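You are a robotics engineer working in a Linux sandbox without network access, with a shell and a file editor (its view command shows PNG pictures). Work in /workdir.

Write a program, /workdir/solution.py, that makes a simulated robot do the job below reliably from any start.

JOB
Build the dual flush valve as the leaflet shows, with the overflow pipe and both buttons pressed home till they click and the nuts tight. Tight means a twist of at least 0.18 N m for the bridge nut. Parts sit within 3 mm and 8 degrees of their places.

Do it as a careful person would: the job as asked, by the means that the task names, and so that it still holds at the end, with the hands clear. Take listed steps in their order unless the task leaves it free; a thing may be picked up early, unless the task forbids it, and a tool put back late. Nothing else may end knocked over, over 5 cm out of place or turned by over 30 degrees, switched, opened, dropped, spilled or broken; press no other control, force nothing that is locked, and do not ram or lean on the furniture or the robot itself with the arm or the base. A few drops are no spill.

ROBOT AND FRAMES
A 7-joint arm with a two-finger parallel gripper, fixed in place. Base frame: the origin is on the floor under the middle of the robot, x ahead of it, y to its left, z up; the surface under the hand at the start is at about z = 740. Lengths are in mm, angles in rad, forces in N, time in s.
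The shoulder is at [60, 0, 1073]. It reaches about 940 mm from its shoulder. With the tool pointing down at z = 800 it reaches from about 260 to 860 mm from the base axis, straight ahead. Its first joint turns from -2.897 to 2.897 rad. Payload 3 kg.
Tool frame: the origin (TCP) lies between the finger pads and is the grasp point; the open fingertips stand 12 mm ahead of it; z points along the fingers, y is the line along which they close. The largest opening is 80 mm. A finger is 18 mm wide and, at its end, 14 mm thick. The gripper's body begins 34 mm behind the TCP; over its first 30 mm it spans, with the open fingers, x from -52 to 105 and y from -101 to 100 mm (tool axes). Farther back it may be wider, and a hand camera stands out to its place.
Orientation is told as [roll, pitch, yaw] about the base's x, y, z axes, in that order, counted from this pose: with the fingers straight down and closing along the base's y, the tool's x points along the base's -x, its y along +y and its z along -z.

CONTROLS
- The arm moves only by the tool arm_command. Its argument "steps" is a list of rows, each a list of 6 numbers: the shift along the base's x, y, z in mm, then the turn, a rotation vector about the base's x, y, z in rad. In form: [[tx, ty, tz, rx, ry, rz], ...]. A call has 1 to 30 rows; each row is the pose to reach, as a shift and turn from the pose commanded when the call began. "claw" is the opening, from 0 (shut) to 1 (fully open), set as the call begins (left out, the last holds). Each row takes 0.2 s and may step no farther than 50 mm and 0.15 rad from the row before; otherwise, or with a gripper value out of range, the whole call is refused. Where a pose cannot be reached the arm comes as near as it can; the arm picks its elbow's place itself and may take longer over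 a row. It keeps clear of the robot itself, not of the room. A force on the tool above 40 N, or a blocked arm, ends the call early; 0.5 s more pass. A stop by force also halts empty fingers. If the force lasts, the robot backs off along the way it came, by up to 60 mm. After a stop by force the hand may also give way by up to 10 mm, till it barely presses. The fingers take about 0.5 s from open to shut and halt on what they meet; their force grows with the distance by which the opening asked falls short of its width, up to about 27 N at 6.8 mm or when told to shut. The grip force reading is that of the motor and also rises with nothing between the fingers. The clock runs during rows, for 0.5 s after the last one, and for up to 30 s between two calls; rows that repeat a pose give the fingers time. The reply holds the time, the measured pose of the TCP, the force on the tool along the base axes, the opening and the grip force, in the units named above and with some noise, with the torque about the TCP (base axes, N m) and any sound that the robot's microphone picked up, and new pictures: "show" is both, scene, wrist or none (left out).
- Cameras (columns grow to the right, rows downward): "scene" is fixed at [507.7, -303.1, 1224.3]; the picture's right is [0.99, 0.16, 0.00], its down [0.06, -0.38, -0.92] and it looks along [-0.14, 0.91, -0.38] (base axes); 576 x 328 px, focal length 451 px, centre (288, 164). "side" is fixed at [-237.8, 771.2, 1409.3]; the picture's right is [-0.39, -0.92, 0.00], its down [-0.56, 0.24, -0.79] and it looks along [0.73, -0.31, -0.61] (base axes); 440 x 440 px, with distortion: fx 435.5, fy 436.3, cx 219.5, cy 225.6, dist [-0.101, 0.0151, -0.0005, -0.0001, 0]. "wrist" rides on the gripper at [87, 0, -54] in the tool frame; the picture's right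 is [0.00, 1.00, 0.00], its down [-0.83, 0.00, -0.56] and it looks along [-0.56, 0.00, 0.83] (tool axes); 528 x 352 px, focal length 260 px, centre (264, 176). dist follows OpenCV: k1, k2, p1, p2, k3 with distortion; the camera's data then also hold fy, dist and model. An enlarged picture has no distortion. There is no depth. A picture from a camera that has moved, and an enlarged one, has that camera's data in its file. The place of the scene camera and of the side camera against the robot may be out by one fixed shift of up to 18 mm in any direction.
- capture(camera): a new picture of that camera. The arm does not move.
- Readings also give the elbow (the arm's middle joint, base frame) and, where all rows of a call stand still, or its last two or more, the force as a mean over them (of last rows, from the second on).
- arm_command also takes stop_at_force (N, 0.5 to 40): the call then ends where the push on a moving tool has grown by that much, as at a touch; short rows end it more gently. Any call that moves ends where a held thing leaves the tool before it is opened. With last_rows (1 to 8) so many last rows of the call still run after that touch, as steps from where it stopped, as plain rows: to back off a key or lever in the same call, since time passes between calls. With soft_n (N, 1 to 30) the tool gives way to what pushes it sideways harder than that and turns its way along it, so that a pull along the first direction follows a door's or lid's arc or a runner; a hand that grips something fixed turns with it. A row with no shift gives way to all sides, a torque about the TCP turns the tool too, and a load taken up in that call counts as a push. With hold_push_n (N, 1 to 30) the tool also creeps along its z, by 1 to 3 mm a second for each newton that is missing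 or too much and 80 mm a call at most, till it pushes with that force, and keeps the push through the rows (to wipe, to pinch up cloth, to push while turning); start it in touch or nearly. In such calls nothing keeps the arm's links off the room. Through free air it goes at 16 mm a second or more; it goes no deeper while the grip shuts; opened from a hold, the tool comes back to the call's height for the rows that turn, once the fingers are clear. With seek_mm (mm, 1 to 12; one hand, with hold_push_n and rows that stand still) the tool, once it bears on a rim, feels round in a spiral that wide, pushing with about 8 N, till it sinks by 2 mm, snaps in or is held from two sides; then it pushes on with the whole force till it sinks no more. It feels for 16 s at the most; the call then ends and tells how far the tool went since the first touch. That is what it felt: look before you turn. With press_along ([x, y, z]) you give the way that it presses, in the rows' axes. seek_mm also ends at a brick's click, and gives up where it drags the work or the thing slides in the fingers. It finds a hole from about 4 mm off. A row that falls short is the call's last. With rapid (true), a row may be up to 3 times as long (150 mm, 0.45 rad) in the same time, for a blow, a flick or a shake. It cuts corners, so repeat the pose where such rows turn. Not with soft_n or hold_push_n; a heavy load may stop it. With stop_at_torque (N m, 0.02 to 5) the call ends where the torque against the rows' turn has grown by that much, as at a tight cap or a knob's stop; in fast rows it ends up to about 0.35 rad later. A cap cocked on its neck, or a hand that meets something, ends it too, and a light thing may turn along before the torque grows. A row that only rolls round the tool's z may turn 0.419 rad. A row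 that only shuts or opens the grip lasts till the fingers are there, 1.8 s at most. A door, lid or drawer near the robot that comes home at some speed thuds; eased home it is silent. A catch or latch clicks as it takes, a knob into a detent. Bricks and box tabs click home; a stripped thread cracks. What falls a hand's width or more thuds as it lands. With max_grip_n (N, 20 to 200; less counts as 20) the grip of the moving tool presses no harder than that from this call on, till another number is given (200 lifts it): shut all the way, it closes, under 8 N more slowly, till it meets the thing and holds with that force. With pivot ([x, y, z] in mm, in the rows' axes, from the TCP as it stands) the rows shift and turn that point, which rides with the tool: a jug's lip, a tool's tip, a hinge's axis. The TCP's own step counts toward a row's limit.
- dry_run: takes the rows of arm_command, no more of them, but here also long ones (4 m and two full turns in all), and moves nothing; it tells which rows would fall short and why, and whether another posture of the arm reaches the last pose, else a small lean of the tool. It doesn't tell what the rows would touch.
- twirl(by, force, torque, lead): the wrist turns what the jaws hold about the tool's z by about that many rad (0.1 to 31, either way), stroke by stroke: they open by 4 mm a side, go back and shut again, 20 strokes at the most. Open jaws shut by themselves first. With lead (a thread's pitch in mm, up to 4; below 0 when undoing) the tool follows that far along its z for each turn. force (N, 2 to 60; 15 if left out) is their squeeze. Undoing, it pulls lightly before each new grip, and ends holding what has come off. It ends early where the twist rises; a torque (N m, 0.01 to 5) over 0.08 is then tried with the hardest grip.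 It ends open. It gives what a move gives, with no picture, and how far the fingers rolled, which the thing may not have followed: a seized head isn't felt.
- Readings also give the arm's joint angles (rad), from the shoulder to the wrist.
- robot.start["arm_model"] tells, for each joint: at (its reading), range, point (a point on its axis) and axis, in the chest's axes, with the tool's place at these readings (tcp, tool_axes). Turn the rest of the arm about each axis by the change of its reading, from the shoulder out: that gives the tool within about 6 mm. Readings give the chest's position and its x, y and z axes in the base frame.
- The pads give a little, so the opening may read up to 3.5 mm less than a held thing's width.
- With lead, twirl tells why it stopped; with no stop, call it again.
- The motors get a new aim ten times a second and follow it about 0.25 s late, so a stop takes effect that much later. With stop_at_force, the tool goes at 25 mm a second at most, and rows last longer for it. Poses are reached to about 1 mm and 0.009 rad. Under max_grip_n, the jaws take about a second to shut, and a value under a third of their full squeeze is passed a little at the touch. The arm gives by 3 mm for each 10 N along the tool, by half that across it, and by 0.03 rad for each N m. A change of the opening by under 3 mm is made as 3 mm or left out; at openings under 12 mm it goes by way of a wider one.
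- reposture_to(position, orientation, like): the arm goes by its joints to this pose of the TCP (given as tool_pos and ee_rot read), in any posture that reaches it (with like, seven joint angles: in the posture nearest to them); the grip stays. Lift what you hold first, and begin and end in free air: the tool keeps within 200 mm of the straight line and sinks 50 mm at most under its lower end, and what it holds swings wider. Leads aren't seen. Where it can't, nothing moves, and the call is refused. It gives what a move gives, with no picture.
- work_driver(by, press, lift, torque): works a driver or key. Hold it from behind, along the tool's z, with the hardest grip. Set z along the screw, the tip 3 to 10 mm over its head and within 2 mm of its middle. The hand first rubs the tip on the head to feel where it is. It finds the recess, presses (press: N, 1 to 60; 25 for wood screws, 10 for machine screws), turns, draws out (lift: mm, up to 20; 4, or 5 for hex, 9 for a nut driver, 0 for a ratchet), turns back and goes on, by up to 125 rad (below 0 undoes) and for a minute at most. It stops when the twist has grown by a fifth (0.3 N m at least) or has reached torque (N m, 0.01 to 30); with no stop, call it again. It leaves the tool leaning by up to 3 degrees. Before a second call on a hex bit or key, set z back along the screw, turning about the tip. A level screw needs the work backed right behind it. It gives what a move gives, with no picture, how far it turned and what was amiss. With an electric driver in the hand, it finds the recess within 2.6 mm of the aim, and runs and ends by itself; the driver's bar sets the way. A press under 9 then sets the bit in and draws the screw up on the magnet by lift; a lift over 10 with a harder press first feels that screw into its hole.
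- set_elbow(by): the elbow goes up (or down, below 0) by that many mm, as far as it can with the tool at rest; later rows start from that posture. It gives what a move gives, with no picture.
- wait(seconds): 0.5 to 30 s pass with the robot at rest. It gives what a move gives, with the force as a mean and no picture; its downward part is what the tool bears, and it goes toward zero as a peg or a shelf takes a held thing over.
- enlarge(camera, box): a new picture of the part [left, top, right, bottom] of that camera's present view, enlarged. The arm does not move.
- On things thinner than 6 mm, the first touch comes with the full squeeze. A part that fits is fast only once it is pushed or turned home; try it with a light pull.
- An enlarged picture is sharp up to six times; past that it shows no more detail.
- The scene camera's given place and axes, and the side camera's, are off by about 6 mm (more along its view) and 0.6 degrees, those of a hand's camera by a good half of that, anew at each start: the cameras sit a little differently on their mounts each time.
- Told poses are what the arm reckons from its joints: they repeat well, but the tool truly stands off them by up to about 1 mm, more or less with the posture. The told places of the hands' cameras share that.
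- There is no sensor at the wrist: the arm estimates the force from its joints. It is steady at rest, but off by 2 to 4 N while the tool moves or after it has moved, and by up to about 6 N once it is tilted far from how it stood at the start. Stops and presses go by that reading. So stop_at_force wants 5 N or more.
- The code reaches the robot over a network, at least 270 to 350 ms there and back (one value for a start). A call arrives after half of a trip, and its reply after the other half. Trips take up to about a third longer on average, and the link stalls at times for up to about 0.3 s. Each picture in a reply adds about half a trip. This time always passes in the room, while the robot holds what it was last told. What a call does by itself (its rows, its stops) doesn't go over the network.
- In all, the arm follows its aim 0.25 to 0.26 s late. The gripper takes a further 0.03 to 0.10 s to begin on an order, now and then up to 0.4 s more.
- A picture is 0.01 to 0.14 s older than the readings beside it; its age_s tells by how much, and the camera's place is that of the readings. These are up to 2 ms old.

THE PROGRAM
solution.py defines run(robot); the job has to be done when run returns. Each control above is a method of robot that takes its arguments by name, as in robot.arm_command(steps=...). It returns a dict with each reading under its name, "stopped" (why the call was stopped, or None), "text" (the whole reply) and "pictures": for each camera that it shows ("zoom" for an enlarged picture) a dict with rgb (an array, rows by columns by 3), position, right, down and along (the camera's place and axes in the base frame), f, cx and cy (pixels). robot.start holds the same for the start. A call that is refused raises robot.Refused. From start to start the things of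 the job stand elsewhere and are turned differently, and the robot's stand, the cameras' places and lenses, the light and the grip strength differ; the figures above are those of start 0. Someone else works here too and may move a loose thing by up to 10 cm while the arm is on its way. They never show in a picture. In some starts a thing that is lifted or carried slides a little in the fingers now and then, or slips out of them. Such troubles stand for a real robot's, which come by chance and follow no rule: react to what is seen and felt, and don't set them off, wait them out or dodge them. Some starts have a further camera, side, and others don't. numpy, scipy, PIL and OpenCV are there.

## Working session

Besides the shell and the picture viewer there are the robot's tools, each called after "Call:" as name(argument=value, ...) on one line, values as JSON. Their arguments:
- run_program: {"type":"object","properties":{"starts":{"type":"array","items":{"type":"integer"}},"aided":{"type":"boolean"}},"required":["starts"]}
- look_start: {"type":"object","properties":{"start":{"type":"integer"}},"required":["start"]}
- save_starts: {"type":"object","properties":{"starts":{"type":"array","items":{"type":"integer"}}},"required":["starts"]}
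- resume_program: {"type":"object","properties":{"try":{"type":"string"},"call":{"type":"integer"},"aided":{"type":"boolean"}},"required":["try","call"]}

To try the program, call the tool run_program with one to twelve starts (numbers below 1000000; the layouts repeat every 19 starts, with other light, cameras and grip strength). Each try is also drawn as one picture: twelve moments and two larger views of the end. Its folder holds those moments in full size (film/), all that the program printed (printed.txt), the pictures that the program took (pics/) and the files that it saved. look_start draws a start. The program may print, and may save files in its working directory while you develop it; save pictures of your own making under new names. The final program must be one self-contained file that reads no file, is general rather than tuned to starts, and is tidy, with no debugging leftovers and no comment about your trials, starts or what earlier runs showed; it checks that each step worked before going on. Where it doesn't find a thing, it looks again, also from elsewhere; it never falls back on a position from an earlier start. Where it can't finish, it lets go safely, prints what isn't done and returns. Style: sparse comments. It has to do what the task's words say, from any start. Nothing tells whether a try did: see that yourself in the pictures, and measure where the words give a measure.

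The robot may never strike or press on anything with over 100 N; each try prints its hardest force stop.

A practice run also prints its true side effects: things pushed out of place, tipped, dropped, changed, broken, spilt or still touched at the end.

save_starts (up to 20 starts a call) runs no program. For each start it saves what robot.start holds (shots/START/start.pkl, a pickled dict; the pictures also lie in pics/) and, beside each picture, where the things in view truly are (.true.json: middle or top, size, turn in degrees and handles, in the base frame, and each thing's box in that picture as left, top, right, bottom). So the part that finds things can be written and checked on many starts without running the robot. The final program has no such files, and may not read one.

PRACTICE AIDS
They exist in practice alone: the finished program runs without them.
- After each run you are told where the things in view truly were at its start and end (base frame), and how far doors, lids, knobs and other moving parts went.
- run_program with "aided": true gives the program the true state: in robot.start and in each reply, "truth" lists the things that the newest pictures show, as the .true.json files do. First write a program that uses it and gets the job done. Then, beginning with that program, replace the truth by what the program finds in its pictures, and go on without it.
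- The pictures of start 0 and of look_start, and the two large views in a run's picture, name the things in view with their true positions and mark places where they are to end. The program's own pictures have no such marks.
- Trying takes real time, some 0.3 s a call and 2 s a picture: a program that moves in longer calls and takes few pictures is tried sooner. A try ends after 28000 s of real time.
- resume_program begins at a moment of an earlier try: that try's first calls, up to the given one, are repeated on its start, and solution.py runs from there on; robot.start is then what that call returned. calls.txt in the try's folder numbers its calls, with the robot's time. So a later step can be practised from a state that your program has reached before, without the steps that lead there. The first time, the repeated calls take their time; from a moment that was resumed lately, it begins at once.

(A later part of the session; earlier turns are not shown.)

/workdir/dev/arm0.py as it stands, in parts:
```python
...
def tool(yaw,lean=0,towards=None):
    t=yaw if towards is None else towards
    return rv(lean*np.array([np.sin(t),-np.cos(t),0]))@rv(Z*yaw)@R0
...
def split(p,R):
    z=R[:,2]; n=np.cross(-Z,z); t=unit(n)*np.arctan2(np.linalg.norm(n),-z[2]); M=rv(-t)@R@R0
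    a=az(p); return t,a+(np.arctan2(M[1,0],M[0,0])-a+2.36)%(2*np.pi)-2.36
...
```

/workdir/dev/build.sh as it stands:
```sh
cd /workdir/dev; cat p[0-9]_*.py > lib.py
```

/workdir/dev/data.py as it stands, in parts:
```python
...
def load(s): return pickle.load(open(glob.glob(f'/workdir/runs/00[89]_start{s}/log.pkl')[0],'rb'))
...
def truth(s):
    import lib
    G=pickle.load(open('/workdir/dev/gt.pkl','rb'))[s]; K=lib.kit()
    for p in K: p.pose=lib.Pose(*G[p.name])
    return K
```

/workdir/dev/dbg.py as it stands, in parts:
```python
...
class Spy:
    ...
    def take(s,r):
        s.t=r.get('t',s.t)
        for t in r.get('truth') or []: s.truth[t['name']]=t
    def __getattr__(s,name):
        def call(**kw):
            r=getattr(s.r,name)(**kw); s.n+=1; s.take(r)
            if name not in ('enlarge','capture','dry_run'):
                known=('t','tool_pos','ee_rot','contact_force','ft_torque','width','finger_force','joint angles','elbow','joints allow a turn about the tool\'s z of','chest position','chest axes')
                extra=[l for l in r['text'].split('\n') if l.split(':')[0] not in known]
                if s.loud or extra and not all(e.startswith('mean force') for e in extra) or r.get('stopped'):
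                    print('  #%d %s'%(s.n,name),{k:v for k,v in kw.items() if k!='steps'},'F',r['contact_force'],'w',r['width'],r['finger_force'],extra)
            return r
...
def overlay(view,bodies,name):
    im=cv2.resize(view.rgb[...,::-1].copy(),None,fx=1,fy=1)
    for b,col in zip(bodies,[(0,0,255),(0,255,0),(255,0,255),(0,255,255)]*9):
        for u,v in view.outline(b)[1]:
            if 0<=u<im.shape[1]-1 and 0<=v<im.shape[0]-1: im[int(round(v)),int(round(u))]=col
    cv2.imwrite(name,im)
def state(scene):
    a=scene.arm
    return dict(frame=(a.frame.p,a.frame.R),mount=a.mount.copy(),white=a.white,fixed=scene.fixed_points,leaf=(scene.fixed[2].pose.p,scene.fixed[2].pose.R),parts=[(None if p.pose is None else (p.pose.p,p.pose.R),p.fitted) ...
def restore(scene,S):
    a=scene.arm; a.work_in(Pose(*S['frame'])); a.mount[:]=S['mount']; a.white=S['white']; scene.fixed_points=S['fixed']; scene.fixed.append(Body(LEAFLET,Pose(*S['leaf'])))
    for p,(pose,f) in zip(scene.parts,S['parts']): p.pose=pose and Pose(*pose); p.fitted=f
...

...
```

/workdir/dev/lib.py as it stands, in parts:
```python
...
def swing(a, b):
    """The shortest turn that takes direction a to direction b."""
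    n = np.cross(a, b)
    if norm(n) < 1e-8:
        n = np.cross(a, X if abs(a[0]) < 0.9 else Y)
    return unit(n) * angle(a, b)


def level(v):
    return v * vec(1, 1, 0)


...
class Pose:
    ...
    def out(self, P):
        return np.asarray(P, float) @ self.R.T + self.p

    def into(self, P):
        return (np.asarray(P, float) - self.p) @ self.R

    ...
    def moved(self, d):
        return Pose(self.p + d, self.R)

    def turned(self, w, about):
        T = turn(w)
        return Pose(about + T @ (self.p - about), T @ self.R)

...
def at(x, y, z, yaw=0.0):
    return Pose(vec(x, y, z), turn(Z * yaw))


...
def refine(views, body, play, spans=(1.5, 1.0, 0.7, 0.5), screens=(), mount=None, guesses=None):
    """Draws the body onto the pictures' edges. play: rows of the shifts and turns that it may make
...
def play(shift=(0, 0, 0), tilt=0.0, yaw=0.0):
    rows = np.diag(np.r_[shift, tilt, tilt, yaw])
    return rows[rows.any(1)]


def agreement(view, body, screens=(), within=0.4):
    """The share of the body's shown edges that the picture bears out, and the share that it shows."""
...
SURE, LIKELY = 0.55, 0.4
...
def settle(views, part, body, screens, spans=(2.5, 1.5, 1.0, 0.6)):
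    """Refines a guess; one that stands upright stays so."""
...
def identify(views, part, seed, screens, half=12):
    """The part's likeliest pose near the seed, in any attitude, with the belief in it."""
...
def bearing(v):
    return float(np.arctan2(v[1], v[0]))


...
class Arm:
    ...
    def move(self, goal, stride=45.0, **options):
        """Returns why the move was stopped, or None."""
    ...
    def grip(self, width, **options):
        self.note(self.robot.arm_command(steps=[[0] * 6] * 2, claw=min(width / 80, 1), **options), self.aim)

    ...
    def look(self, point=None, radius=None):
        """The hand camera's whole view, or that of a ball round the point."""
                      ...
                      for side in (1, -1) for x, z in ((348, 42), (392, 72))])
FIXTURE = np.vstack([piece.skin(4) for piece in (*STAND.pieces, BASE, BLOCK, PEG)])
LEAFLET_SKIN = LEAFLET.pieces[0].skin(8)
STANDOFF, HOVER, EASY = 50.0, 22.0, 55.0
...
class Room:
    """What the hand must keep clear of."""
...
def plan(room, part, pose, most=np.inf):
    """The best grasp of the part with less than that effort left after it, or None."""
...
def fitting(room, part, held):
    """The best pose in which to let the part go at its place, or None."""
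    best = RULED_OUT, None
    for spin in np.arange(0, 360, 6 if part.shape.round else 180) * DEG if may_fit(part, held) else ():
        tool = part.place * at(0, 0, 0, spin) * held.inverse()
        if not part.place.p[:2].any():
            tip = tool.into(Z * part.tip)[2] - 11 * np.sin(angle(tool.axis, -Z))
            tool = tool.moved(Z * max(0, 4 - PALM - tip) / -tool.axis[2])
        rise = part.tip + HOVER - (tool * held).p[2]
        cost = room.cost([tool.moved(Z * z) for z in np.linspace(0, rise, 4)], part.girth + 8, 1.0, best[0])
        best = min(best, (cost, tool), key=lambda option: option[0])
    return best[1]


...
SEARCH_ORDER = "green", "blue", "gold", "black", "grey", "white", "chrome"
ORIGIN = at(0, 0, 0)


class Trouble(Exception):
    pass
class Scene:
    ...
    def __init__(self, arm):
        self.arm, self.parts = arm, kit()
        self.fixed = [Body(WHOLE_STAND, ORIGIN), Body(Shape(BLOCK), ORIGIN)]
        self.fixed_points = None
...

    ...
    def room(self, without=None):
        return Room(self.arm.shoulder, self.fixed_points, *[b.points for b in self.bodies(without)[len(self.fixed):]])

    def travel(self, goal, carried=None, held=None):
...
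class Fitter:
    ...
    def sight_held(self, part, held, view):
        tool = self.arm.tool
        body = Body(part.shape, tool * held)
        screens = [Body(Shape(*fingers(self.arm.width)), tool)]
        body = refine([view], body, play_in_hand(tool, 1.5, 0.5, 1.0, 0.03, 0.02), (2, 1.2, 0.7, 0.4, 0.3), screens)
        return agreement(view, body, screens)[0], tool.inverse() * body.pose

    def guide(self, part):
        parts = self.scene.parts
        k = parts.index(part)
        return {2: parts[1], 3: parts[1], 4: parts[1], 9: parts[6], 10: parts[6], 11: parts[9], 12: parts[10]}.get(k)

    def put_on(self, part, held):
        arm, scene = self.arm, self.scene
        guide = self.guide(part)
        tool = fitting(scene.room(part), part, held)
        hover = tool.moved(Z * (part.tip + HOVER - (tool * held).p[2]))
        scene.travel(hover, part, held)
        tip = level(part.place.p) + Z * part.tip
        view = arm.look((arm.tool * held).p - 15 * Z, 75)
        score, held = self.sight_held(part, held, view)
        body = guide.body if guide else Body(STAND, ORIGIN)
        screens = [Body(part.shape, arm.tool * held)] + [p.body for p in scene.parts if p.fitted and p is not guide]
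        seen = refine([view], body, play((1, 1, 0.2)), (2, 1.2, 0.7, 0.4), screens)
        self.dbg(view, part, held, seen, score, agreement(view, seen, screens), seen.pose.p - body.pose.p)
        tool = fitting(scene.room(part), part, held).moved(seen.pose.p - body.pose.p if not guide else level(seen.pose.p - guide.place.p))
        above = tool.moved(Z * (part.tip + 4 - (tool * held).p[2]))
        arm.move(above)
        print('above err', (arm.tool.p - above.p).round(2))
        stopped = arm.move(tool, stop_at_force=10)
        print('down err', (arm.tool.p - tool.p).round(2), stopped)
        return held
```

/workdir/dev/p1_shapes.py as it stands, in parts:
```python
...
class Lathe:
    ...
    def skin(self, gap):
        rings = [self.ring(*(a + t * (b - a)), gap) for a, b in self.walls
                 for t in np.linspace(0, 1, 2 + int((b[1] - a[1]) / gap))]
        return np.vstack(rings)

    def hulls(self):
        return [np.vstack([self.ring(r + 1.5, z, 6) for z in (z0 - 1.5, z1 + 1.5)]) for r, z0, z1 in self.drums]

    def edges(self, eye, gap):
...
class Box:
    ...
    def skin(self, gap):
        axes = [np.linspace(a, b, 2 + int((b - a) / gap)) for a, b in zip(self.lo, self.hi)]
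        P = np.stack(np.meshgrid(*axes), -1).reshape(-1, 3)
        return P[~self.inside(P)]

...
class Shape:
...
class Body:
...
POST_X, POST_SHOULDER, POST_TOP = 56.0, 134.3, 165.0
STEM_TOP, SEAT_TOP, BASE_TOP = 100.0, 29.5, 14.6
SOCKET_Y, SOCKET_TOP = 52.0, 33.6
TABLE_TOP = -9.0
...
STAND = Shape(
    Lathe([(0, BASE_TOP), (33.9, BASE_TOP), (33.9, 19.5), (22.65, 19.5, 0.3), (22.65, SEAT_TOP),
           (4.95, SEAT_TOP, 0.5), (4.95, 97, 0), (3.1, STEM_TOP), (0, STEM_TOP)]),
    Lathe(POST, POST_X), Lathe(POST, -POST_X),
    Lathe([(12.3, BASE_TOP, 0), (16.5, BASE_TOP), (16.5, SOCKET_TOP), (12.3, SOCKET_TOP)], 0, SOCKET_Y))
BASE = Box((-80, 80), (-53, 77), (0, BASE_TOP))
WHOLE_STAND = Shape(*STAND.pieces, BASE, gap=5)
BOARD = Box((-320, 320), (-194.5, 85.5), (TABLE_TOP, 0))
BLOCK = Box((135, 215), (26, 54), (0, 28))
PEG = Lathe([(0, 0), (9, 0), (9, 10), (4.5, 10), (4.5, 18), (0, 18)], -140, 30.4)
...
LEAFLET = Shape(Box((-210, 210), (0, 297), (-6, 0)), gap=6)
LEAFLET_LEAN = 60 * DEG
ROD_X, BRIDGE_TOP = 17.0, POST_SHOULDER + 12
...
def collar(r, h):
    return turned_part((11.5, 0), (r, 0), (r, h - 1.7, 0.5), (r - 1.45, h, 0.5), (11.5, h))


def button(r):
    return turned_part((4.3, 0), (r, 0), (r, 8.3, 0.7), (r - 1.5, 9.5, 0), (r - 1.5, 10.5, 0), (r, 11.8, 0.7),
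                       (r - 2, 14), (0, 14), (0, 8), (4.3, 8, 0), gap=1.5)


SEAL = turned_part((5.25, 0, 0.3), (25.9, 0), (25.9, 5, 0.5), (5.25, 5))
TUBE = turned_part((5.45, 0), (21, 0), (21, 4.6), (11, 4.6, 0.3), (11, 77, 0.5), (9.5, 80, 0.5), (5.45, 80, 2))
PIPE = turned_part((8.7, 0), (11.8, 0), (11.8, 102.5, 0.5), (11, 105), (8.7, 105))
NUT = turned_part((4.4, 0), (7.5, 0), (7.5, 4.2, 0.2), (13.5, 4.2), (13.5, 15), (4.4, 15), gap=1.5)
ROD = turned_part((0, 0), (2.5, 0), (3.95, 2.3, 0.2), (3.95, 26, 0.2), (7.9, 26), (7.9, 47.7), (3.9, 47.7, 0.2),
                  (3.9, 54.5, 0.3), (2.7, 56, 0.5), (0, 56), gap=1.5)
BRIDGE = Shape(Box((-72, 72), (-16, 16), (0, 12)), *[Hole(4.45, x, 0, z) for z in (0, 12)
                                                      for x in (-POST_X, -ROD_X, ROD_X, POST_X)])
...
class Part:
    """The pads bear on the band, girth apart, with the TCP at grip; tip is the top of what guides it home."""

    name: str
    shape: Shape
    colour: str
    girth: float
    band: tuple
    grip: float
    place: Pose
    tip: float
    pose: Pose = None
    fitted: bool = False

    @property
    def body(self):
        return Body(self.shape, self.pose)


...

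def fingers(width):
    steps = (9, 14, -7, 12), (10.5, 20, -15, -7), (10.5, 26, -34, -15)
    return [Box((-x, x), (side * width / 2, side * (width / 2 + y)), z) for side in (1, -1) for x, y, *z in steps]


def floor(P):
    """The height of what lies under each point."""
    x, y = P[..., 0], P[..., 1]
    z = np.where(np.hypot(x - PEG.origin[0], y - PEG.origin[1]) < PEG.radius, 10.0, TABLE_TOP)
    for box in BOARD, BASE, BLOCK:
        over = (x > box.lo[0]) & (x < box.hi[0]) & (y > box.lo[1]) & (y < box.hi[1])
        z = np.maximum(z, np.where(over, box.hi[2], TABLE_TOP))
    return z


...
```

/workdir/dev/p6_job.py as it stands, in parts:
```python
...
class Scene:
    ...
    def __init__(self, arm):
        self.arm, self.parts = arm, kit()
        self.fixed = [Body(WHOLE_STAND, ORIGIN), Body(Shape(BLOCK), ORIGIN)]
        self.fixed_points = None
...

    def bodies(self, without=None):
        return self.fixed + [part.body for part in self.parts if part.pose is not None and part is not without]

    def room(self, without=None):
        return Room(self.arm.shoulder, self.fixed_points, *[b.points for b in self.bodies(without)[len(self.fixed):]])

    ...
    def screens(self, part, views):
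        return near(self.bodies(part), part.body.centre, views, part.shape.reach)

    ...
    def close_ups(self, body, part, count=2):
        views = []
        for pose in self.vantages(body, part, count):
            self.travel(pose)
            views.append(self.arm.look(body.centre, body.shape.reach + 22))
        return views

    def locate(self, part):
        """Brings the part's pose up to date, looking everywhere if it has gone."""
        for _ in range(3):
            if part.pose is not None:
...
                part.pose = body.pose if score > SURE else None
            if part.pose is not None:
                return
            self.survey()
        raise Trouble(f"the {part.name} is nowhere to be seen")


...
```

Call:
run_program(starts=[3], aided=true)

```text
start 3: the program crashed; ended at 599 s after 417 calls; force stops 0; side effects: none; picture: runs/010_start3/film.png
truly, at the start (base frame, mm): flush seal middle [472.0, 628.0, 761.0], turned -45.0 degrees; lift tube middle [535.0, 385.0, 789.0], turned 50.0 degrees; ballast ring middle [307.0, 499.0, 754.0], turned 170.0 degrees; large float middle [329.0, 573.0, 762.0], turned 51.0 degrees; small float middle [418.0, 713.0, 759.0], turned 32.0 degrees; valve bridge middle [590.0, 276.0, 755.0], turned 138.0 degrees; green push rod middle [386.0, 417.0, 777.0], turned -101.0 degrees; blue push rod middle [663.0, 284.0, 777.0], turned -169.0 degrees; overflow pipe middle [331.0, 677.0, 801.0], turned -45.0 degrees; bridge nut middle [746.0, 422.0, 756.0], turned -178.0 degrees; small flush button middle [342.0, 447.0, 756.0], turned 72.0 degrees; bridge nut middle [407.0, 511.0, 756.0], turned 115.0 degrees; large flush button middle [745.0, 337.0, 756.0], turned 169.0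 degrees
truly, at the end (base frame, mm): flush seal middle [472.0, 628.0, 761.0], turned -45.0 degrees; lift tube middle [535.0, 385.0, 789.0], turned 50.0 degrees; ballast ring middle [307.0, 499.0, 754.0], turned 170.0 degrees; large float middle [329.0, 573.0, 762.0], turned 51.0 degrees; small float middle [418.0, 713.0, 759.0], turned 32.0 degrees; valve bridge middle [590.0, 276.0, 755.0], turned 138.0 degrees; green push rod middle [386.0, 417.0, 777.0], turned -101.0 degrees; blue push rod middle [663.0, 284.0, 777.0], turned -169.0 degrees; overflow pipe middle [331.0, 677.0, 801.0], turned -45.0 degrees; bridge nut middle [746.0, 422.0, 756.0], turned -178.0 degrees; small flush button middle [342.0, 447.0, 756.0], turned 72.0 degrees; bridge nut middle [407.0, 511.0, 756.0], turned 115.0 degrees; large flush button middle [745.0, 337.0, 756.0], turned 169.0 degrees; flush valve stand middle [559.0, 516.0, 831.0], turned -45.0 degrees; flush valve board middle [511.0, 469.0, 758.0], turned -45.0 degrees; flush valve leaflet middle [689.0, 744.0, 873.0], turned -39.0 degrees
jig [549.43 507.53 748.32] [-0.94 -0.12  1.66 -0.   -0.    0.  ] 18 23.412612199783325
   flush seal None
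   lift tube (array([ 76. , -97.1,  39.8]), 0)
   ballast ring (array([-165.8, -178. ,    5.4]), 0)
   large float (array([-203.1, -110. ,   13.1]), 0)
   small float (array([-239.2,   51.9,    9.9]), 0)
   overflow pipe (array([-275.1,  -34.9,   52.6]), 0)
   valve bridge (array([ 192. , -135.9,    5.8]), 0)
   left bridge nut (array([-103.1,  -99.1,    7.3]), 0)
   right bridge nut (array([199.1,  78.4,   7.4]), 0)
   green push rod (array([ -51.8, -179.9,   27.9]), 0)
   blue push rod (array([238. , -78.1,  27.9]), 0)
   small flush button (array([-103.9, -189.6,    6.7]), 0)
   large flush button (array([259. ,  17.5,   7.1]), 0)
survey 126 173.22489595413208
== flush seal 126
Traceback (most recent call last):
  File "solution.py", line 13, in run
    sc.locate(part); g=plan(sc.room(part),part,part.pose)
    ~~~~~~~~~^^^^^^
  File "/workdir/dev/lib.py", line 1377, in locate
    raise Trouble(f"the {part.name} is nowhere to be seen")
lib.Trouble: the flush seal is nowhere to be seen
```

```bash
cd /workdir/dev; python3 - <<'E'
import re
s=open('p6_job.py').read()
s=s.replace("""        self.fixed_points = None
""","""        self.fixed_points = None
        self.parts[0].pose = SEAL_REST
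""")
s=s.replace("""                score, body = identify(self.close_ups(part.body, part), part, part.body, self.bodies(part))
                part.pose = body.pose if score > SURE else None
""","""                views = self.close_ups(part.body, part)
                score, body = settle(views, part, part.body, self.screens(part, views))
                if score < SURE:
                    score, body = identify(views, part, part.body, self.bodies(part))
                part.pose = body.pose if score > SURE else None
""")
open('p6_job.py','w').write(s)
s=open('p1_shapes.py').read()
s=s.replace("LEAFLET = Shape(","SEAL_REST = at(*PEG.origin[:2], 10)\nLEAFLET = Shape(")
open('p1_shapes.py','w').write(s)
s=open('dbg.py').read()
s+='''
def resume(robot,path):
    """A Fitter in the state saved at path."""
    robot=Spy(robot); r=dict(robot.wait(seconds=0.5)); r['arm_model']={'point':[[60.,0,0]]}; robot.start=r
    f=Fitter(robot); restore(f.scene,pickle.load(open(path,'rb'))); robot.n+=int(path.split('state')[1][:-4]); return robot,f
'''
open('dbg.py','w').write(s)
E
sh build.sh
cat > /workdir/solution.py <<'E'
import sys; sys.path.insert(0,'/workdir/dev')
from dbg import *
def run(robot):
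    robot,f=resume(robot,'/workdir/runs/010_start3/state126.pkl'); sc=f.scene; arm=f.arm; sc.parts[0].pose=SEAL_REST
    def dbg(view,part,held,seen,*a):
        print('held',held.p,held.axis,*a); overlay(view,[Body(part.shape,arm.tool*held),seen],'hover%d.png'%sc.parts.index(part))
    f.dbg=dbg
    for part in sc.parts[:6]:
        print('==',part.name,robot.n); robot.loud=False
        sc.locate(part); g=plan(sc.room(part),part,part.pose)
        print(part.pose.p,g.tool.p,g.tool.axis,g.cost)
        held=f.take(part,g); print('held0',held.p,held.axis,arm.width)
        held=f.put_on(part,held); print(arm.reply['contact_force'])
        if part.shape is PIPE:
            robot.loud=True
            pickle.dump(state(sc),open('state%d.pkl'%robot.n,'wb'))
            arm.move(arm.aim.moved(-25*Z),stop_at_force=30); print(arm.tool.p)
        arm.grip(g.width); arm.move(arm.aim.moved(40*Z)); part.pose=part.place; part.fitted=True
    pickle.dump(state(sc),open('state%d.pkl'%robot.n,'wb'))
E
sed -n 120,128p /workdir/runs/010_start3/calls.txt
```

```text
120 194.0 s enlarge
121 196.3 s arm_command
122 197.3 s arm_command
123 197.6 s enlarge
124 199.0 s arm_command
125 201.9 s arm_command
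126 202.2 s enlarge
127 203.9 s arm_command
128 206.5 s arm_command
```

Call:
resume_program(try="010_start3", call=126, aided=true)

```text
start 3: the program crashed; ended at 293 s after 64 calls; force stops 1, the hardest at 44 N; side effects: flush tube is still touched; flush ballast is still touched; picture: runs/011_start3/film.png
truly, at the start (base frame, mm): flush seal middle [472.0, 628.0, 761.0], turned -45.0 degrees; lift tube middle [535.0, 385.0, 789.0], turned 50.0 degrees; ballast ring middle [307.0, 499.0, 754.0], turned 170.0 degrees; large float middle [329.0, 573.0, 762.0], turned 51.0 degrees; small float middle [418.0, 713.0, 759.0], turned 32.0 degrees; valve bridge middle [590.0, 276.0, 755.0], turned 138.0 degrees; green push rod middle [386.0, 417.0, 777.0], turned -101.0 degrees; blue push rod middle [663.0, 284.0, 777.0], turned -169.0 degrees; overflow pipe middle [331.0, 677.0, 801.0], turned -45.0 degrees; bridge nut middle [746.0, 422.0, 756.0], turned -178.0 degrees; small flush button middle [342.0, 447.0, 756.0], turned 72.0 degrees; bridge nut middle [407.0, 511.0, 756.0], turned 115.0 degrees; large flush button middle [745.0, 337.0, 756.0], turned 169.0 degrees
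truly, at the end (base frame, mm): flush seal middle [550.0, 507.0, 845.0], turned -131.0 degrees; lift tube middle [576.0, 502.0, 880.0], turned 74.0 degrees; ballast ring middle [562.0, 509.0, 921.0], turned 170.0 degrees; large float middle [329.0, 573.0, 762.0], turned 51.0 degrees; small float middle [418.0, 713.0, 759.0], turned 32.0 degrees; valve bridge middle [590.0, 276.0, 755.0], turned 138.0 degrees; green push rod middle [386.0, 417.0, 777.0], turned -101.0 degrees; blue push rod middle [663.0, 284.0, 777.0], turned -169.0 degrees; overflow pipe middle [331.0, 677.0, 801.0], turned -45.0 degrees; bridge nut middle [746.0, 422.0, 756.0], turned -178.0 degrees; small flush button middle [342.0, 447.0, 756.0], turned 72.0 degrees; bridge nut middle [407.0, 511.0, 756.0], turned 115.0 degrees; large flush button middle [745.0, 337.0, 756.0], turned 169.0 degrees; flush valve stand middle [560.0, 501.0, 831.0], turned -119.0 degrees; flush valve board middle [511.0, 469.0, 758.0], turned -45.0 degrees; flush valve leaflet middle [689.0, 744.0, 873.0], turned -39.0 degrees
.    8.16] [-0. -0. -1.] 50.8
held [-0.94  0.29  8.63] [-0.02 -0.   -1.  ] 0.7405046117343523 (0.8335764836529684, 0.8561327168887679) [-0.03  0.23 -0.01]
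above err [ 1.13  2.05 14.67]
  #148 arm_command {'stop_at_force': 10} F [-0.3, -2.9, 3.5] w 50.4 27.8 ["stopped in row 1: the force on the tool changed by as much as was asked; the commanded pose now lies on the row's line, as far along as the tool got"]
down err [ 0.42  2.47 55.71] stopped in row 1: the force on the tool changed by as much as was asked; the commanded pose now lies on the row's line, as far along as the tool got
[-0.3, -2.9, 3.5]
== lift tube 150
[ 75.99 -96.46  -0.15] [ 75.99 -96.46  67.85] [ 0.  0. -1.] 18.64648300753586
held0 [ 0.1   0.   67.81] [-0.  0. -1.] 21.2
held [-0.07  0.41 68.18] [-0. -0. -1.] 0.8116856668258979 (0.23543113845182387, 0.7808200517640649) [-0.11 -1.22 -0.  ]
above err [-0.62  0.16 -0.4 ]
  #171 arm_command {'stop_at_force': 10} F [0.2, 0.0, 2.8] w 20.4 27.4 ["stopped in row 1: the force on the tool changed by as much as was asked; the commanded pose now lies on the row's line, as far along as the tool got"]
down err [-0.47 -0.26 67.3 ] stopped in row 1: the force on the tool changed by as much as was asked; the commanded pose now lies on the row's line, as far along as the tool got
[0.2, 0.0, 2.8]
== ballast ring 173
[-165.86 -177.74    0.11] [-165.86 -177.74   13.9 ] [ 0.  0. -1.] 23.640318147753625
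held0 [-0.32  0.   13.48] [ 0.  0. -1.] 36.4
  #190 arm_command {} F [-2.1, 0.1, 2.3] w 36.4 27.0 ['stops so far: 1, the hardest at 44 N', 'stopped in row 1: the force on the tool passed its limit at 44 N (the readings are from after the stop); the commanded pose is now the measured one']
Traceback (most recent call last):
  File "solution.py", line 13, in run
    held=f.put_on(part,held); print(arm.reply['contact_force'])
  File "/workdir/dev/lib.py", line 1447, in put_on
    scene.travel(hover, part, held)
    ~~~~~~~~~~~~^^^^^^^^^^^^^^^^^^^
  File "/workdir/dev/lib.py", line 1262, in travel
    raise Trouble(f"the arm stopped on its way: {arm.reply['stopped']}")
lib.Trouble: the arm stopped on its way: stopped in row 1: the force on the tool passed its limit at 44 N (the readings are from after the stop); the commanded pose is now the measured one
```

View /workdir/runs/011_start3/film.png

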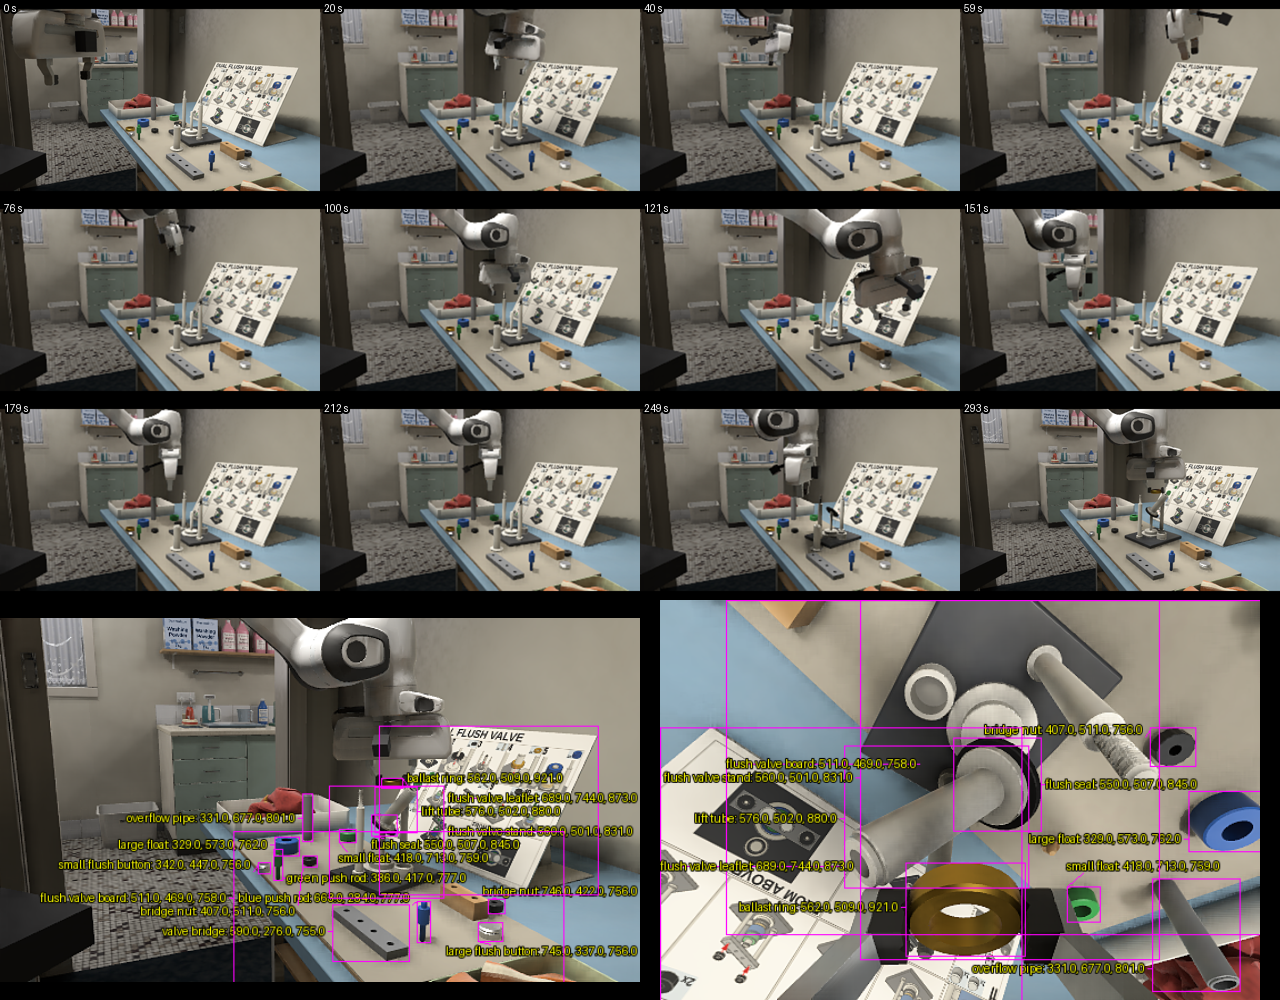

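```bash
cd /workdir/runs/011_start3; head -20 printed.txt; ls . pics film | head -80; sed -n 126,155p calls.txt
```

```text
== flush seal 127
[-140.13   30.17    9.82] [-140.13   30.17   17.82] [ 0.  0. -1.] 25.5651511503514
held0 [-0.06  0.    8.16] [-0. -0. -1.] 50.8
held [-0.94  0.29  8.63] [-0.02 -0.   -1.  ] 0.7405046117343523 (0.8335764836529684, 0.8561327168887679) [-0.03  0.23 -0.01]
above err [ 1.13  2.05 14.67]
  #148 arm_command {'stop_at_force': 10} F [-0.3, -2.9, 3.5] w 50.4 27.8 ["stopped in row 1: the force on the tool changed by as much as was asked; the commanded pose now lies on the row's line, as far along as the tool got"]
down err [ 0.42  2.47 55.71] stopped in row 1: the force on the tool changed by as much as was asked; the commanded pose now lies on the row's line, as far along as the tool got
[-0.3, -2.9, 3.5]
== lift tube 150
[ 75.99 -96.46  -0.15] [ 75.99 -96.46  67.85] [ 0.  0. -1.] 18.64648300753586
held0 [ 0.1   0.   67.81] [-0.  0. -1.] 21.2
held [-0.07  0.41 68.18] [-0. -0. -1.] 0.8116856668258979 (0.23543113845182387, 0.7808200517640649) [-0.11 -1.22 -0.  ]
above err [-0.62  0.16 -0.4 ]
  #171 arm_command {'stop_at_force': 10} F [0.2, 0.0, 2.8] w 20.4 27.4 ["stopped in row 1: the force on the tool changed by as much as was asked; the commanded pose now lies on the row's line, as far along as the tool got"]
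down err [-0.47 -0.26 67.3 ] stopped in row 1: the force on the tool changed by as much as was asked; the commanded pose now lies on the row's line, as far along as the tool got
[0.2, 0.0, 2.8]
== ballast ring 173
[-165.86 -177.74    0.11] [-165.86 -177.74   13.9 ] [ 0.  0. -1.] 23.640318147753625
held0 [-0.32  0.   13.48] [ 0.  0. -1.] 36.4
  #190 arm_command {} F [-2.1, 0.1, 2.3] w 36.4 27.0 ['stops so far: 1, the hardest at 44 N', 'stopped in row 1: the force on the tool passed its limit at 44 N (the readings are from after the stop); the commanded pose is now the measured one']
.:
calls.txt
film
film.png
hover0.png
hover1.png
pics
printed.txt
solution.py

film:
00_0s.png
01_20s.png
02_40s.png
03_59s.png
04_76s.png
05_100s.png
06_121s.png
07_151s.png
08_179s.png
09_212s.png
10_249s.png
11_293s.png

pics:
153_zoom.json
153_zoom.png
157_zoom.json
157_zoom.png
162_zoom.json
162_zoom.png
166_zoom.json
166_zoom.png
175_zoom.json
175_zoom.png
184_zoom.json
184_zoom.png
187_zoom.json
187_zoom.png
192_zoom.json
192_zoom.png
201_zoom.json
201_zoom.png
208_zoom.json
208_zoom.png
211_zoom.json
211_zoom.png
216_zoom.json
216_zoom.png
126 202.2 s enlarge
127 203.6 s wait
128 205.5 s arm_command
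129 206.9 s arm_command
130 207.2 s enlarge
131 208.4 s arm_command
132 212.2 s arm_command
133 213.2 s arm_command
134 213.5 s enlarge
135 215.3 s arm_command
136 217.9 s arm_command
137 219.2 s arm_command
138 219.5 s enlarge
139 220.8 s arm_command
140 222.5 s arm_command
141 223.9 s arm_command
142 224.8 s arm_command
143 226.5 s arm_command
144 228.3 s arm_command
145 229.6 s arm_command
146 230.0 s enlarge
147 234.0 s arm_command
148 235.3 s arm_command
149 236.5 s arm_command
150 237.5 s arm_command
151 238.6 s arm_command
152 241.8 s arm_command
153 242.8 s arm_command
154 243.1 s enlarge
155 246.0 s arm_command
```

View /workdir/runs/011_start3/hover0.png

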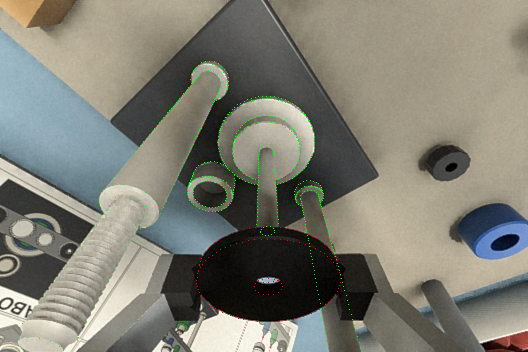

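```bash
cd /workdir/dev
python3 - <<'E'
s=open('p1_shapes.py').read()
s=s.replace("""BOARD = Box(""","""ORIGIN = at(0, 0, 0)
# The stand is loose: this is where it was last seen.
VALVE = Body(WHOLE_STAND, ORIGIN)
BOARD = Box(""")
s=s.replace('''    """The pads bear on the band, girth apart, with the TCP at grip; tip is the top of what guides it home."""
''','''    """The pads bear on the band, girth apart, with the TCP at grip.
    seat is its pose on the stand, tip the top of what guides it there: the part onto, or the stand."""
''')
s=s.replace("""    place: Pose
    tip: float
    pose: Pose = None
    fitted: bool = False

    @property
    def body(self):
        return Body(self.shape, self.pose)
""","""    seat: Pose
    tip: float
    onto: "Part" = None
    pose: Pose = None
    fitted: bool = False

    @property
    def place(self):
        return VALVE.pose * self.seat

    @property
    def body(self):
        return Body(self.shape, self.place if self.fitted else self.pose)
""")
a=s.index("    return [\n        Part(\"flush seal\""); b=s.index("def fingers(")
s=s[:a]+'''    tube = Part("lift tube", TUBE, "white", 22, (20, 77), 68, at(0, 0, SEAT_TOP + 5), STEM_TOP)
    bridge = Part("valve bridge", BRIDGE, "grey", 32, (0, 12), 13, at(0, 0, POST_SHOULDER), POST_TOP)
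    green, blue = (Part(f"{colour} push rod", ROD, colour, 16, (26, 48), 43, at(x, 0, rod_foot), BRIDGE_TOP, bridge)
                   for colour, x in (("green", -ROD_X), ("blue", ROD_X)))
    return [
        Part("flush seal", SEAL, "black", 52, (0, 5), 8, at(0, 0, SEAT_TOP), STEM_TOP),
        tube,
        Part("ballast ring", collar(19, 11), "gold", 38, (0, 9), 13, at(0, 0, flange), tube_top, tube),
        Part("large float", collar(25, 26), "blue", 50, (0, 24), 25, at(0, 0, flange + 11), tube_top, tube),
        Part("small float", collar(21, 20), "green", 42, (0, 18), 18, at(0, 0, flange + 37), tube_top, tube),
        Part("overflow pipe", PIPE, "grey", 24, (35, 102), 88, at(0, SOCKET_Y, BASE_TOP), SOCKET_TOP),
        bridge,
        Part("left bridge nut", NUT, "black", 27, (4, 15), 15, at(-POST_X, 0, BRIDGE_TOP), POST_TOP),
        Part("right bridge nut", NUT, "black", 27, (4, 15), 15, at(POST_X, 0, BRIDGE_TOP), POST_TOP),
        green,
        blue,
        Part("small button", button(11), "chrome", 22, (0, 12), 14, at(-ROD_X, 0, rod_top - 8), rod_top, green),
        Part("large button", button(15), "chrome", 30, (0, 12), 14, at(ROD_X, 0, rod_top - 8), rod_top, blue)]


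'''+s[b:]
s=s.replace("""    x, y = P[..., 0], P[..., 1]
    z = np.where(np.hypot(x - PEG.origin[0], y - PEG.origin[1]) < PEG.radius, 10.0, TABLE_TOP)
    for box in BOARD, BASE, BLOCK:
        over""","""    z = np.where(np.hypot(P[..., 0] - PEG.origin[0], P[..., 1] - PEG.origin[1]) < PEG.radius, 10.0, TABLE_TOP)
    for box, Q in (BOARD, P), (BASE, VALVE.pose.into(P)), (BLOCK, P):
        x, y = Q[..., 0], Q[..., 1]
        over""")
open('p1_shapes.py','w').write(s)

s=open('p5_plan.py').read()
s=s.replace("FIXTURE = np.vstack([piece.skin(4) for piece in (*STAND.pieces, BASE, BLOCK, PEG)])","FIXTURE = np.vstack([BLOCK.skin(4), PEG.skin(4)])\nSTAND_SKIN = np.vstack([piece.skin(4) for piece in WHOLE_STAND.pieces])")
s=s.replace("if not part.place.p[:2].any():\n            tip = tool.into(Z * part.tip)[2]","if not part.seat.p[:2].any():\n            tip = tool.into(VALVE.pose.out(Z * part.tip))[2]")
open('p5_plan.py','w').write(s)

s=open('p6_job.py').read()
s=s.replace("ORIGIN = at(0, 0, 0)\n","")
s=s.replace("self.fixed = [Body(WHOLE_STAND, ORIGIN), Body","VALVE.pose = ORIGIN\n        self.fixed = [VALVE, Body")
s=s.replace("""        return Room(self.arm.shoulder, self.fixed_points, *[b.points for b in self.bodies(without)[len(self.fixed):]])""","""        parts = [body.points for body in self.bodies(without)[len(self.fixed):]]
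        return Room(self.arm.shoulder, self.fixed_points, VALVE.pose.out(STAND_SKIN), *parts)""")
open('p6_job.py','w').write(s)

s=open('p7_work.py').read()
a=s.index("    def guide(self, part):")
s=s[:a]+'''    def put_on(self, part, held):
        arm, scene = self.arm, self.scene
        tool = fitting(scene.room(part), part, held)
        hover = tool.moved(Z * (part.tip + HOVER - (tool * held).p[2]))
        scene.travel(hover, part, held)
        load = Body(part.shape, arm.tool * held)
        view = arm.look(load.centre, load.shape.reach + 8)
        score, held2 = self.sight_held(part, held, view)
        self.dbg('held', view, part, Body(part.shape, arm.tool * held2), score, held2.p - held.p, held2.axis - held.axis)
        screens = [load] + [p.body for p in scene.parts if p.fitted]
        view = arm.look()
        seen = refine([view], Body(STAND, VALVE.pose), play((1, 1, 0.1), yaw=0.01), (3, 2, 1.2, 0.7), screens)
        self.dbg('stand', view, part, seen, agreement(view, seen, screens), seen.pose.p, bearing(seen.pose.R[:, 0]))
        VALVE.pose = seen.pose
        shift = 0 * Z
        if part.onto:
            tip = level(part.place.p) + Z * part.tip
            view = arm.look(tip, 40)
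            screens = [load] + [p.body for p in scene.parts if p.fitted and p is not part.onto]
            seen = refine([view], part.onto.body, play((0.5, 0.5, 0.05), yaw=0.005), (1.5, 1.0, 0.6, 0.4), screens)
            shift = level(seen.pose.p - part.onto.place.p)
            self.dbg('onto', view, part, seen, agreement(view, seen, screens), shift)
        load = tool * held
        tool = tool.turned(swing(load.axis, Z), load.p).moved(level(part.place.p - load.p) + shift)
        if not part.shape.round:
            tool = tool.turned(Z * np.arctan(np.tan(bearing(part.place.R[:, 0]) - bearing(load.R[:, 0]))), (tool * held).p)
        above = tool.moved(Z * (part.tip + 4 - (tool * held).p[2]))
        arm.move(above)
        print('above err', (arm.tool.p - above.p).round(2))
        stopped = arm.move(tool, stop_at_force=10)
        print('down err', (arm.tool.p - tool.p).round(2), arm.reply['contact_force'])
        return held
'''
open('p7_work.py','w').write(s)
s=open('dbg.py').read()
s=s.replace("return dict(frame","return dict(valve=(VALVE.pose.p,VALVE.pose.R),frame").replace("a.white=S['white'];","a.white=S['white']; VALVE.pose=Pose(*S['valve']) if 'valve' in S else ORIGIN;")
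s=s.replace("'F',r['contact_force'],'w',r['width'],r['finger_force'],extra)","'F',r['contact_force'],'T',r['ft_torque'],'w',r['width'],r['finger_force'],[e[:200] if 'as much as was asked' not in e else e[:17] for e in extra])")
open('dbg.py','w').write(s)
import pickle,sys
sys.path.insert(0,'.')
E
sh build.sh; python3 - <<'E'
import pickle,sys
sys.path.insert(0,'/workdir/dev')
from lib import *
S=pickle.load(open('/workdir/runs/010_start3/state126.pkl','rb'))
F=S['fixed']; print(len(F)); n=len(STAND_SKIN); S['fixed']=F[n:]; print(np.abs(F[:n]-STAND_SKIN).max())
pickle.dump(S,open('/workdir/dev/state126.pkl','wb'))
E
cat > /workdir/solution.py <<'E'
import sys; sys.path.insert(0,'/workdir/dev')
from dbg import *
def run(robot):
    robot,f=resume(robot,'/workdir/dev/state126.pkl'); sc=f.scene; arm=f.arm; sc.parts[0].pose=SEAL_REST
    def dbg(tag,view,part,seen,*a):
        print(tag,*a); overlay(view,[seen],'%s%d.png'%(tag,sc.parts.index(part)))
    f.dbg=dbg
    for part in sc.parts[:8]:
        print('==',part.name,robot.n); robot.loud=False
        sc.locate(part); g=plan(sc.room(part),part,part.pose)
        held=f.take(part,g); print('held0',held.p,held.axis,arm.width)
        held=f.put_on(part,held)
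        if part.shape is PIPE:
            robot.loud=True
            arm.move(arm.aim.moved(-25*Z),stop_at_force=30); print((arm.tool*held).p)
        if part.shape is NUT: break
        arm.grip(g.width); arm.move(arm.aim.moved(40*Z)); part.pose=part.place; part.fitted=True
        arm.look(part.body.centre,60); t=robot.truth[part.name]; print('true',arm.frame.into(t['centre'])-part.body.centre)
    pickle.dump(state(sc),open('state%d.pkl'%robot.n,'wb')); print(robot.n)
E
```

```text
12439
0.0
```

Call:
resume_program(try="010_start3", call=126, aided=true)

```text
start 3: the program crashed; ended at 346 s after 111 calls; force stops 0; side effects: none; picture: runs/012_start3/film.png
truly, at the start (base frame, mm): flush seal middle [472.0, 628.0, 761.0], turned -45.0 degrees; lift tube middle [535.0, 385.0, 789.0], turned 50.0 degrees; ballast ring middle [307.0, 499.0, 754.0], turned 170.0 degrees; large float middle [329.0, 573.0, 762.0], turned 51.0 degrees; small float middle [418.0, 713.0, 759.0], turned 32.0 degrees; valve bridge middle [590.0, 276.0, 755.0], turned 138.0 degrees; green push rod middle [386.0, 417.0, 777.0], turned -101.0 degrees; blue push rod middle [663.0, 284.0, 777.0], turned -169.0 degrees; overflow pipe middle [331.0, 677.0, 801.0], turned -45.0 degrees; bridge nut middle [746.0, 422.0, 756.0], turned -178.0 degrees; small flush button middle [342.0, 447.0, 756.0], turned 72.0 degrees; bridge nut middle [407.0, 511.0, 756.0], turned 115.0 degrees; large flush button middle [745.0, 337.0, 756.0], turned 169.0 degrees
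truly, at the end (base frame, mm): flush seal middle [550.0, 508.0, 781.0], turned -37.0 degrees; lift tube middle [550.0, 507.0, 824.0], turned 75.0 degrees; ballast ring middle [549.0, 507.0, 794.0], turned -176.0 degrees; large float middle [550.0, 507.0, 813.0], turned 57.0 degrees; small float middle [365.0, 641.0, 759.0], turned 45.0 degrees; valve bridge middle [590.0, 276.0, 755.0], turned 138.0 degrees; green push rod middle [386.0, 417.0, 777.0], turned -101.0 degrees; blue push rod middle [663.0, 284.0, 777.0], turned -169.0 degrees; overflow pipe middle [331.0, 677.0, 801.0], turned -45.0 degrees; bridge nut middle [746.0, 422.0, 756.0], turned -178.0 degrees; small flush button middle [342.0, 447.0, 756.0], turned 72.0 degrees; bridge nut middle [407.0, 511.0, 756.0], turned 116.0 degrees; large flush button middle [745.0, 337.0, 756.0], turned 169.0 degrees; flush valve stand middle [559.0, 516.0, 831.0], turned -45.0 degrees; small red t-shirt middle [201.0, 817.0, 774.0], its own corners (two of the hem, then the upper outer ends) [[231.0, 802.0, 753.0], [218.0, 825.0, 745.0], [220.0, 919.0, 745.0], [149.0, 727.0, 746.0]], the middle of its top edge [158.0, 836.0, 746.0], 21% lying open; dry washing basket middle [200.0, 815.0, 765.0], turned -45.0 degrees
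== flush seal 127
held0 [0.03 0.01 7.77] [ 0. -0. -1.] 50.2
held 0.7185823638396538 [-0.55  0.79  0.89] [-0.02 -0.01  0.  ]
stand (0.830849658581879, 0.8468073444779393) [0.02 0.19 0.07] -0.0007384611820027136
above err [-0.55  0.18  0.6 ]
  #149 arm_command {'stop_at_force': 10} F [0.8, -2.7, 1.7] T [0.22, 0.06, 0.17] w 50.2 27.8 ['stopped in row 1:']
down err [-0.34  1.1  32.44] [0.8, -2.7, 1.7]
true [ 0.05  0.54 66.61]
== lift tube 152
held0 [-0.2  -0.08 68.26] [ 0.  0. -1.] 21.2
held 0.8248410371088248 [-0.5   0.75  0.36] [-0.01 -0.    0.  ]
stand (0.6601571284975759, 0.7930799618580575) [0.08 0.16 0.09] -0.00024015868410069154
above err [ 0.44 -0.12 -0.38]
  #173 arm_command {'stop_at_force': 10} F [-0.6, -0.2, 1.5] T [0.14, -0.17, 0.02] w 21.2 27.0 ['stopped in row 1:']
down err [-0.48  0.23 64.45] [-0.6, -0.2, 1.5]
true [-0.01  0.57 65.09]
== ballast ring 176
held0 [-0.43  0.   13.6 ] [ 0.  0. -1.] 36.4
held 0.5857599927058029 [-0.75  0.6   0.23] [-0.03 -0.01  0.  ]
stand (0.7446550381704573, 0.7031826253244091) [-0.1  -0.05  0.12] -0.0013686085462503723
onto (0.185100684005371, 0.7685473123056419) [0.3  0.37 0.  ]
above err [-0.32 -0.02  0.18]
  #198 arm_command {'stop_at_force': 10} F [-0.6, 0.1, 0.1] T [0.09, -0.06, -0.02] w 36.4 26.9 ['stopped in row 1:']
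down err [-1.03  1.67 37.39] [-0.6, 0.1, 0.1]
true [0.17 0.78 0.95]
== large float 201
held0 [ 0.48 -0.03 25.69] [ 0.  0. -1.] 49.2
held 0.745719033137671 [0.01 1.   1.18] [-0.01 -0.    0.  ]
stand (0.8375258533338996, 0.6876364628820961) [-0.28  0.17  0.18] -0.002167394477947449
onto (0.9178082191780822, 0.4842989827509951) [0.23 0.15 0.  ]
above err [0.06 0.17 0.38]
down err [ 0.34 -0.96 -0.48] [-0.2, 0.7, 0.0]
true [ 1.06 -0.15  1.4 ]
== small float 226
Traceback (most recent call last):
  File "solution.py", line 11, in run
    held=f.take(part,g); print('held0',held.p,held.axis,arm.width)
                                       ^^^^^^
AttributeError: 'NoneType' object has no attribute 'p'
```

```bash
cd /workdir/runs/012_start3; ls pics | grep png | tr '\n' ' '; cat ../../dev/mont.py; grep -n enlarge calls.txt | sed -n 50,75p | tr '\n' ';'; python3 - <<'E'
import cv2,glob,numpy as np
fs=sorted(glob.glob('pics/*.png'))
print(len(fs))
ims=[cv2.imread(f) for f in [fs[5],fs[11],'onto2.png','held0.png']]
cv2.imwrite('/tmp/m.png',np.vstack([np.hstack(ims[:2]),np.hstack(ims[2:])]))
E
```

```text
154_zoom.png 158_zoom.png 163_zoom.png 167_zoom.png 176_zoom.png 177_zoom.png 182_zoom.png 187_zoom.png 189_zoom.png 194_zoom.png 202_zoom.png 203_zoom.png 209_zoom.png 212_zoom.png 215_zoom.png 220_zoom.png 228_zoom.png 229_zoom.png 230_zoom.png 236_zoom.png 240_zoom.png 242_zoom.png 247_zoom.png 255_zoom.png 256_zoom.png 257_zoom.png 263_zoom.png 267_zoom.png 270_zoom.png 274_zoom.png import sys
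from PIL import Image, ImageDraw
def mont(ims,out,cols=3,scale=1.0,labels=None):
    ims=[Image.open(i).convert('RGB') if isinstance(i,str) else (i if isinstance(i,Image.Image) else Image.fromarray(i)) for i in ims]
    w=max(i.size[0] for i in ims);h=max(i.size[1] for i in ims)
    rows=(len(ims)+cols-1)//cols
    W=Image.new('RGB',(w*cols,h*rows))
    for k,i in enumerate(ims):
        W.paste(i,((k%cols)*w,(k//cols)*h))
        if labels: ImageDraw.Draw(W).text(((k%cols)*w+3,(k//cols)*h+2),str(labels[k]),fill=(255,0,255))
    if scale!=1: W=W.resize((int(W.size[0]*scale),int(W.size[1]*scale)),Image.LANCZOS)
    W.save(out)
if __name__=='__main__':
    mont(sys.argv[4:],sys.argv[1],int(sys.argv[2]),float(sys.argv[3]),[f.split('/')[-1][:-4] for f in sys.argv[4:]])
100:100 159.8 s enlarge;104:104 166.0 s enlarge;108:108 173.8 s enlarge;112:112 180.1 s enlarge;116:116 187.7 s enlarge;120:120 194.0 s enlarge;123:123 197.6 s enlarge;126:126 202.2 s enlarge;130:130 207.0 s enlarge;134:134 213.3 s enlarge;138:138 219.4 s enlarge;146:146 229.6 s enlarge;147:147 230.1 s enlarge;152:152 235.6 s enlarge;156:156 240.7 s enlarge;158:158 243.9 s enlarge;162:162 250.8 s enlarge;170:170 260.5 s enlarge;171:171 261.0 s enlarge;176:176 266.5 s enlarge;179:179 270.4 s enlarge;182:182 274.7 s enlarge;186:186 280.6 s enlarge;194:194 291.9 s enlarge;195:195 292.3 s enlarge;196:196 292.8 s enlarge;30
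```

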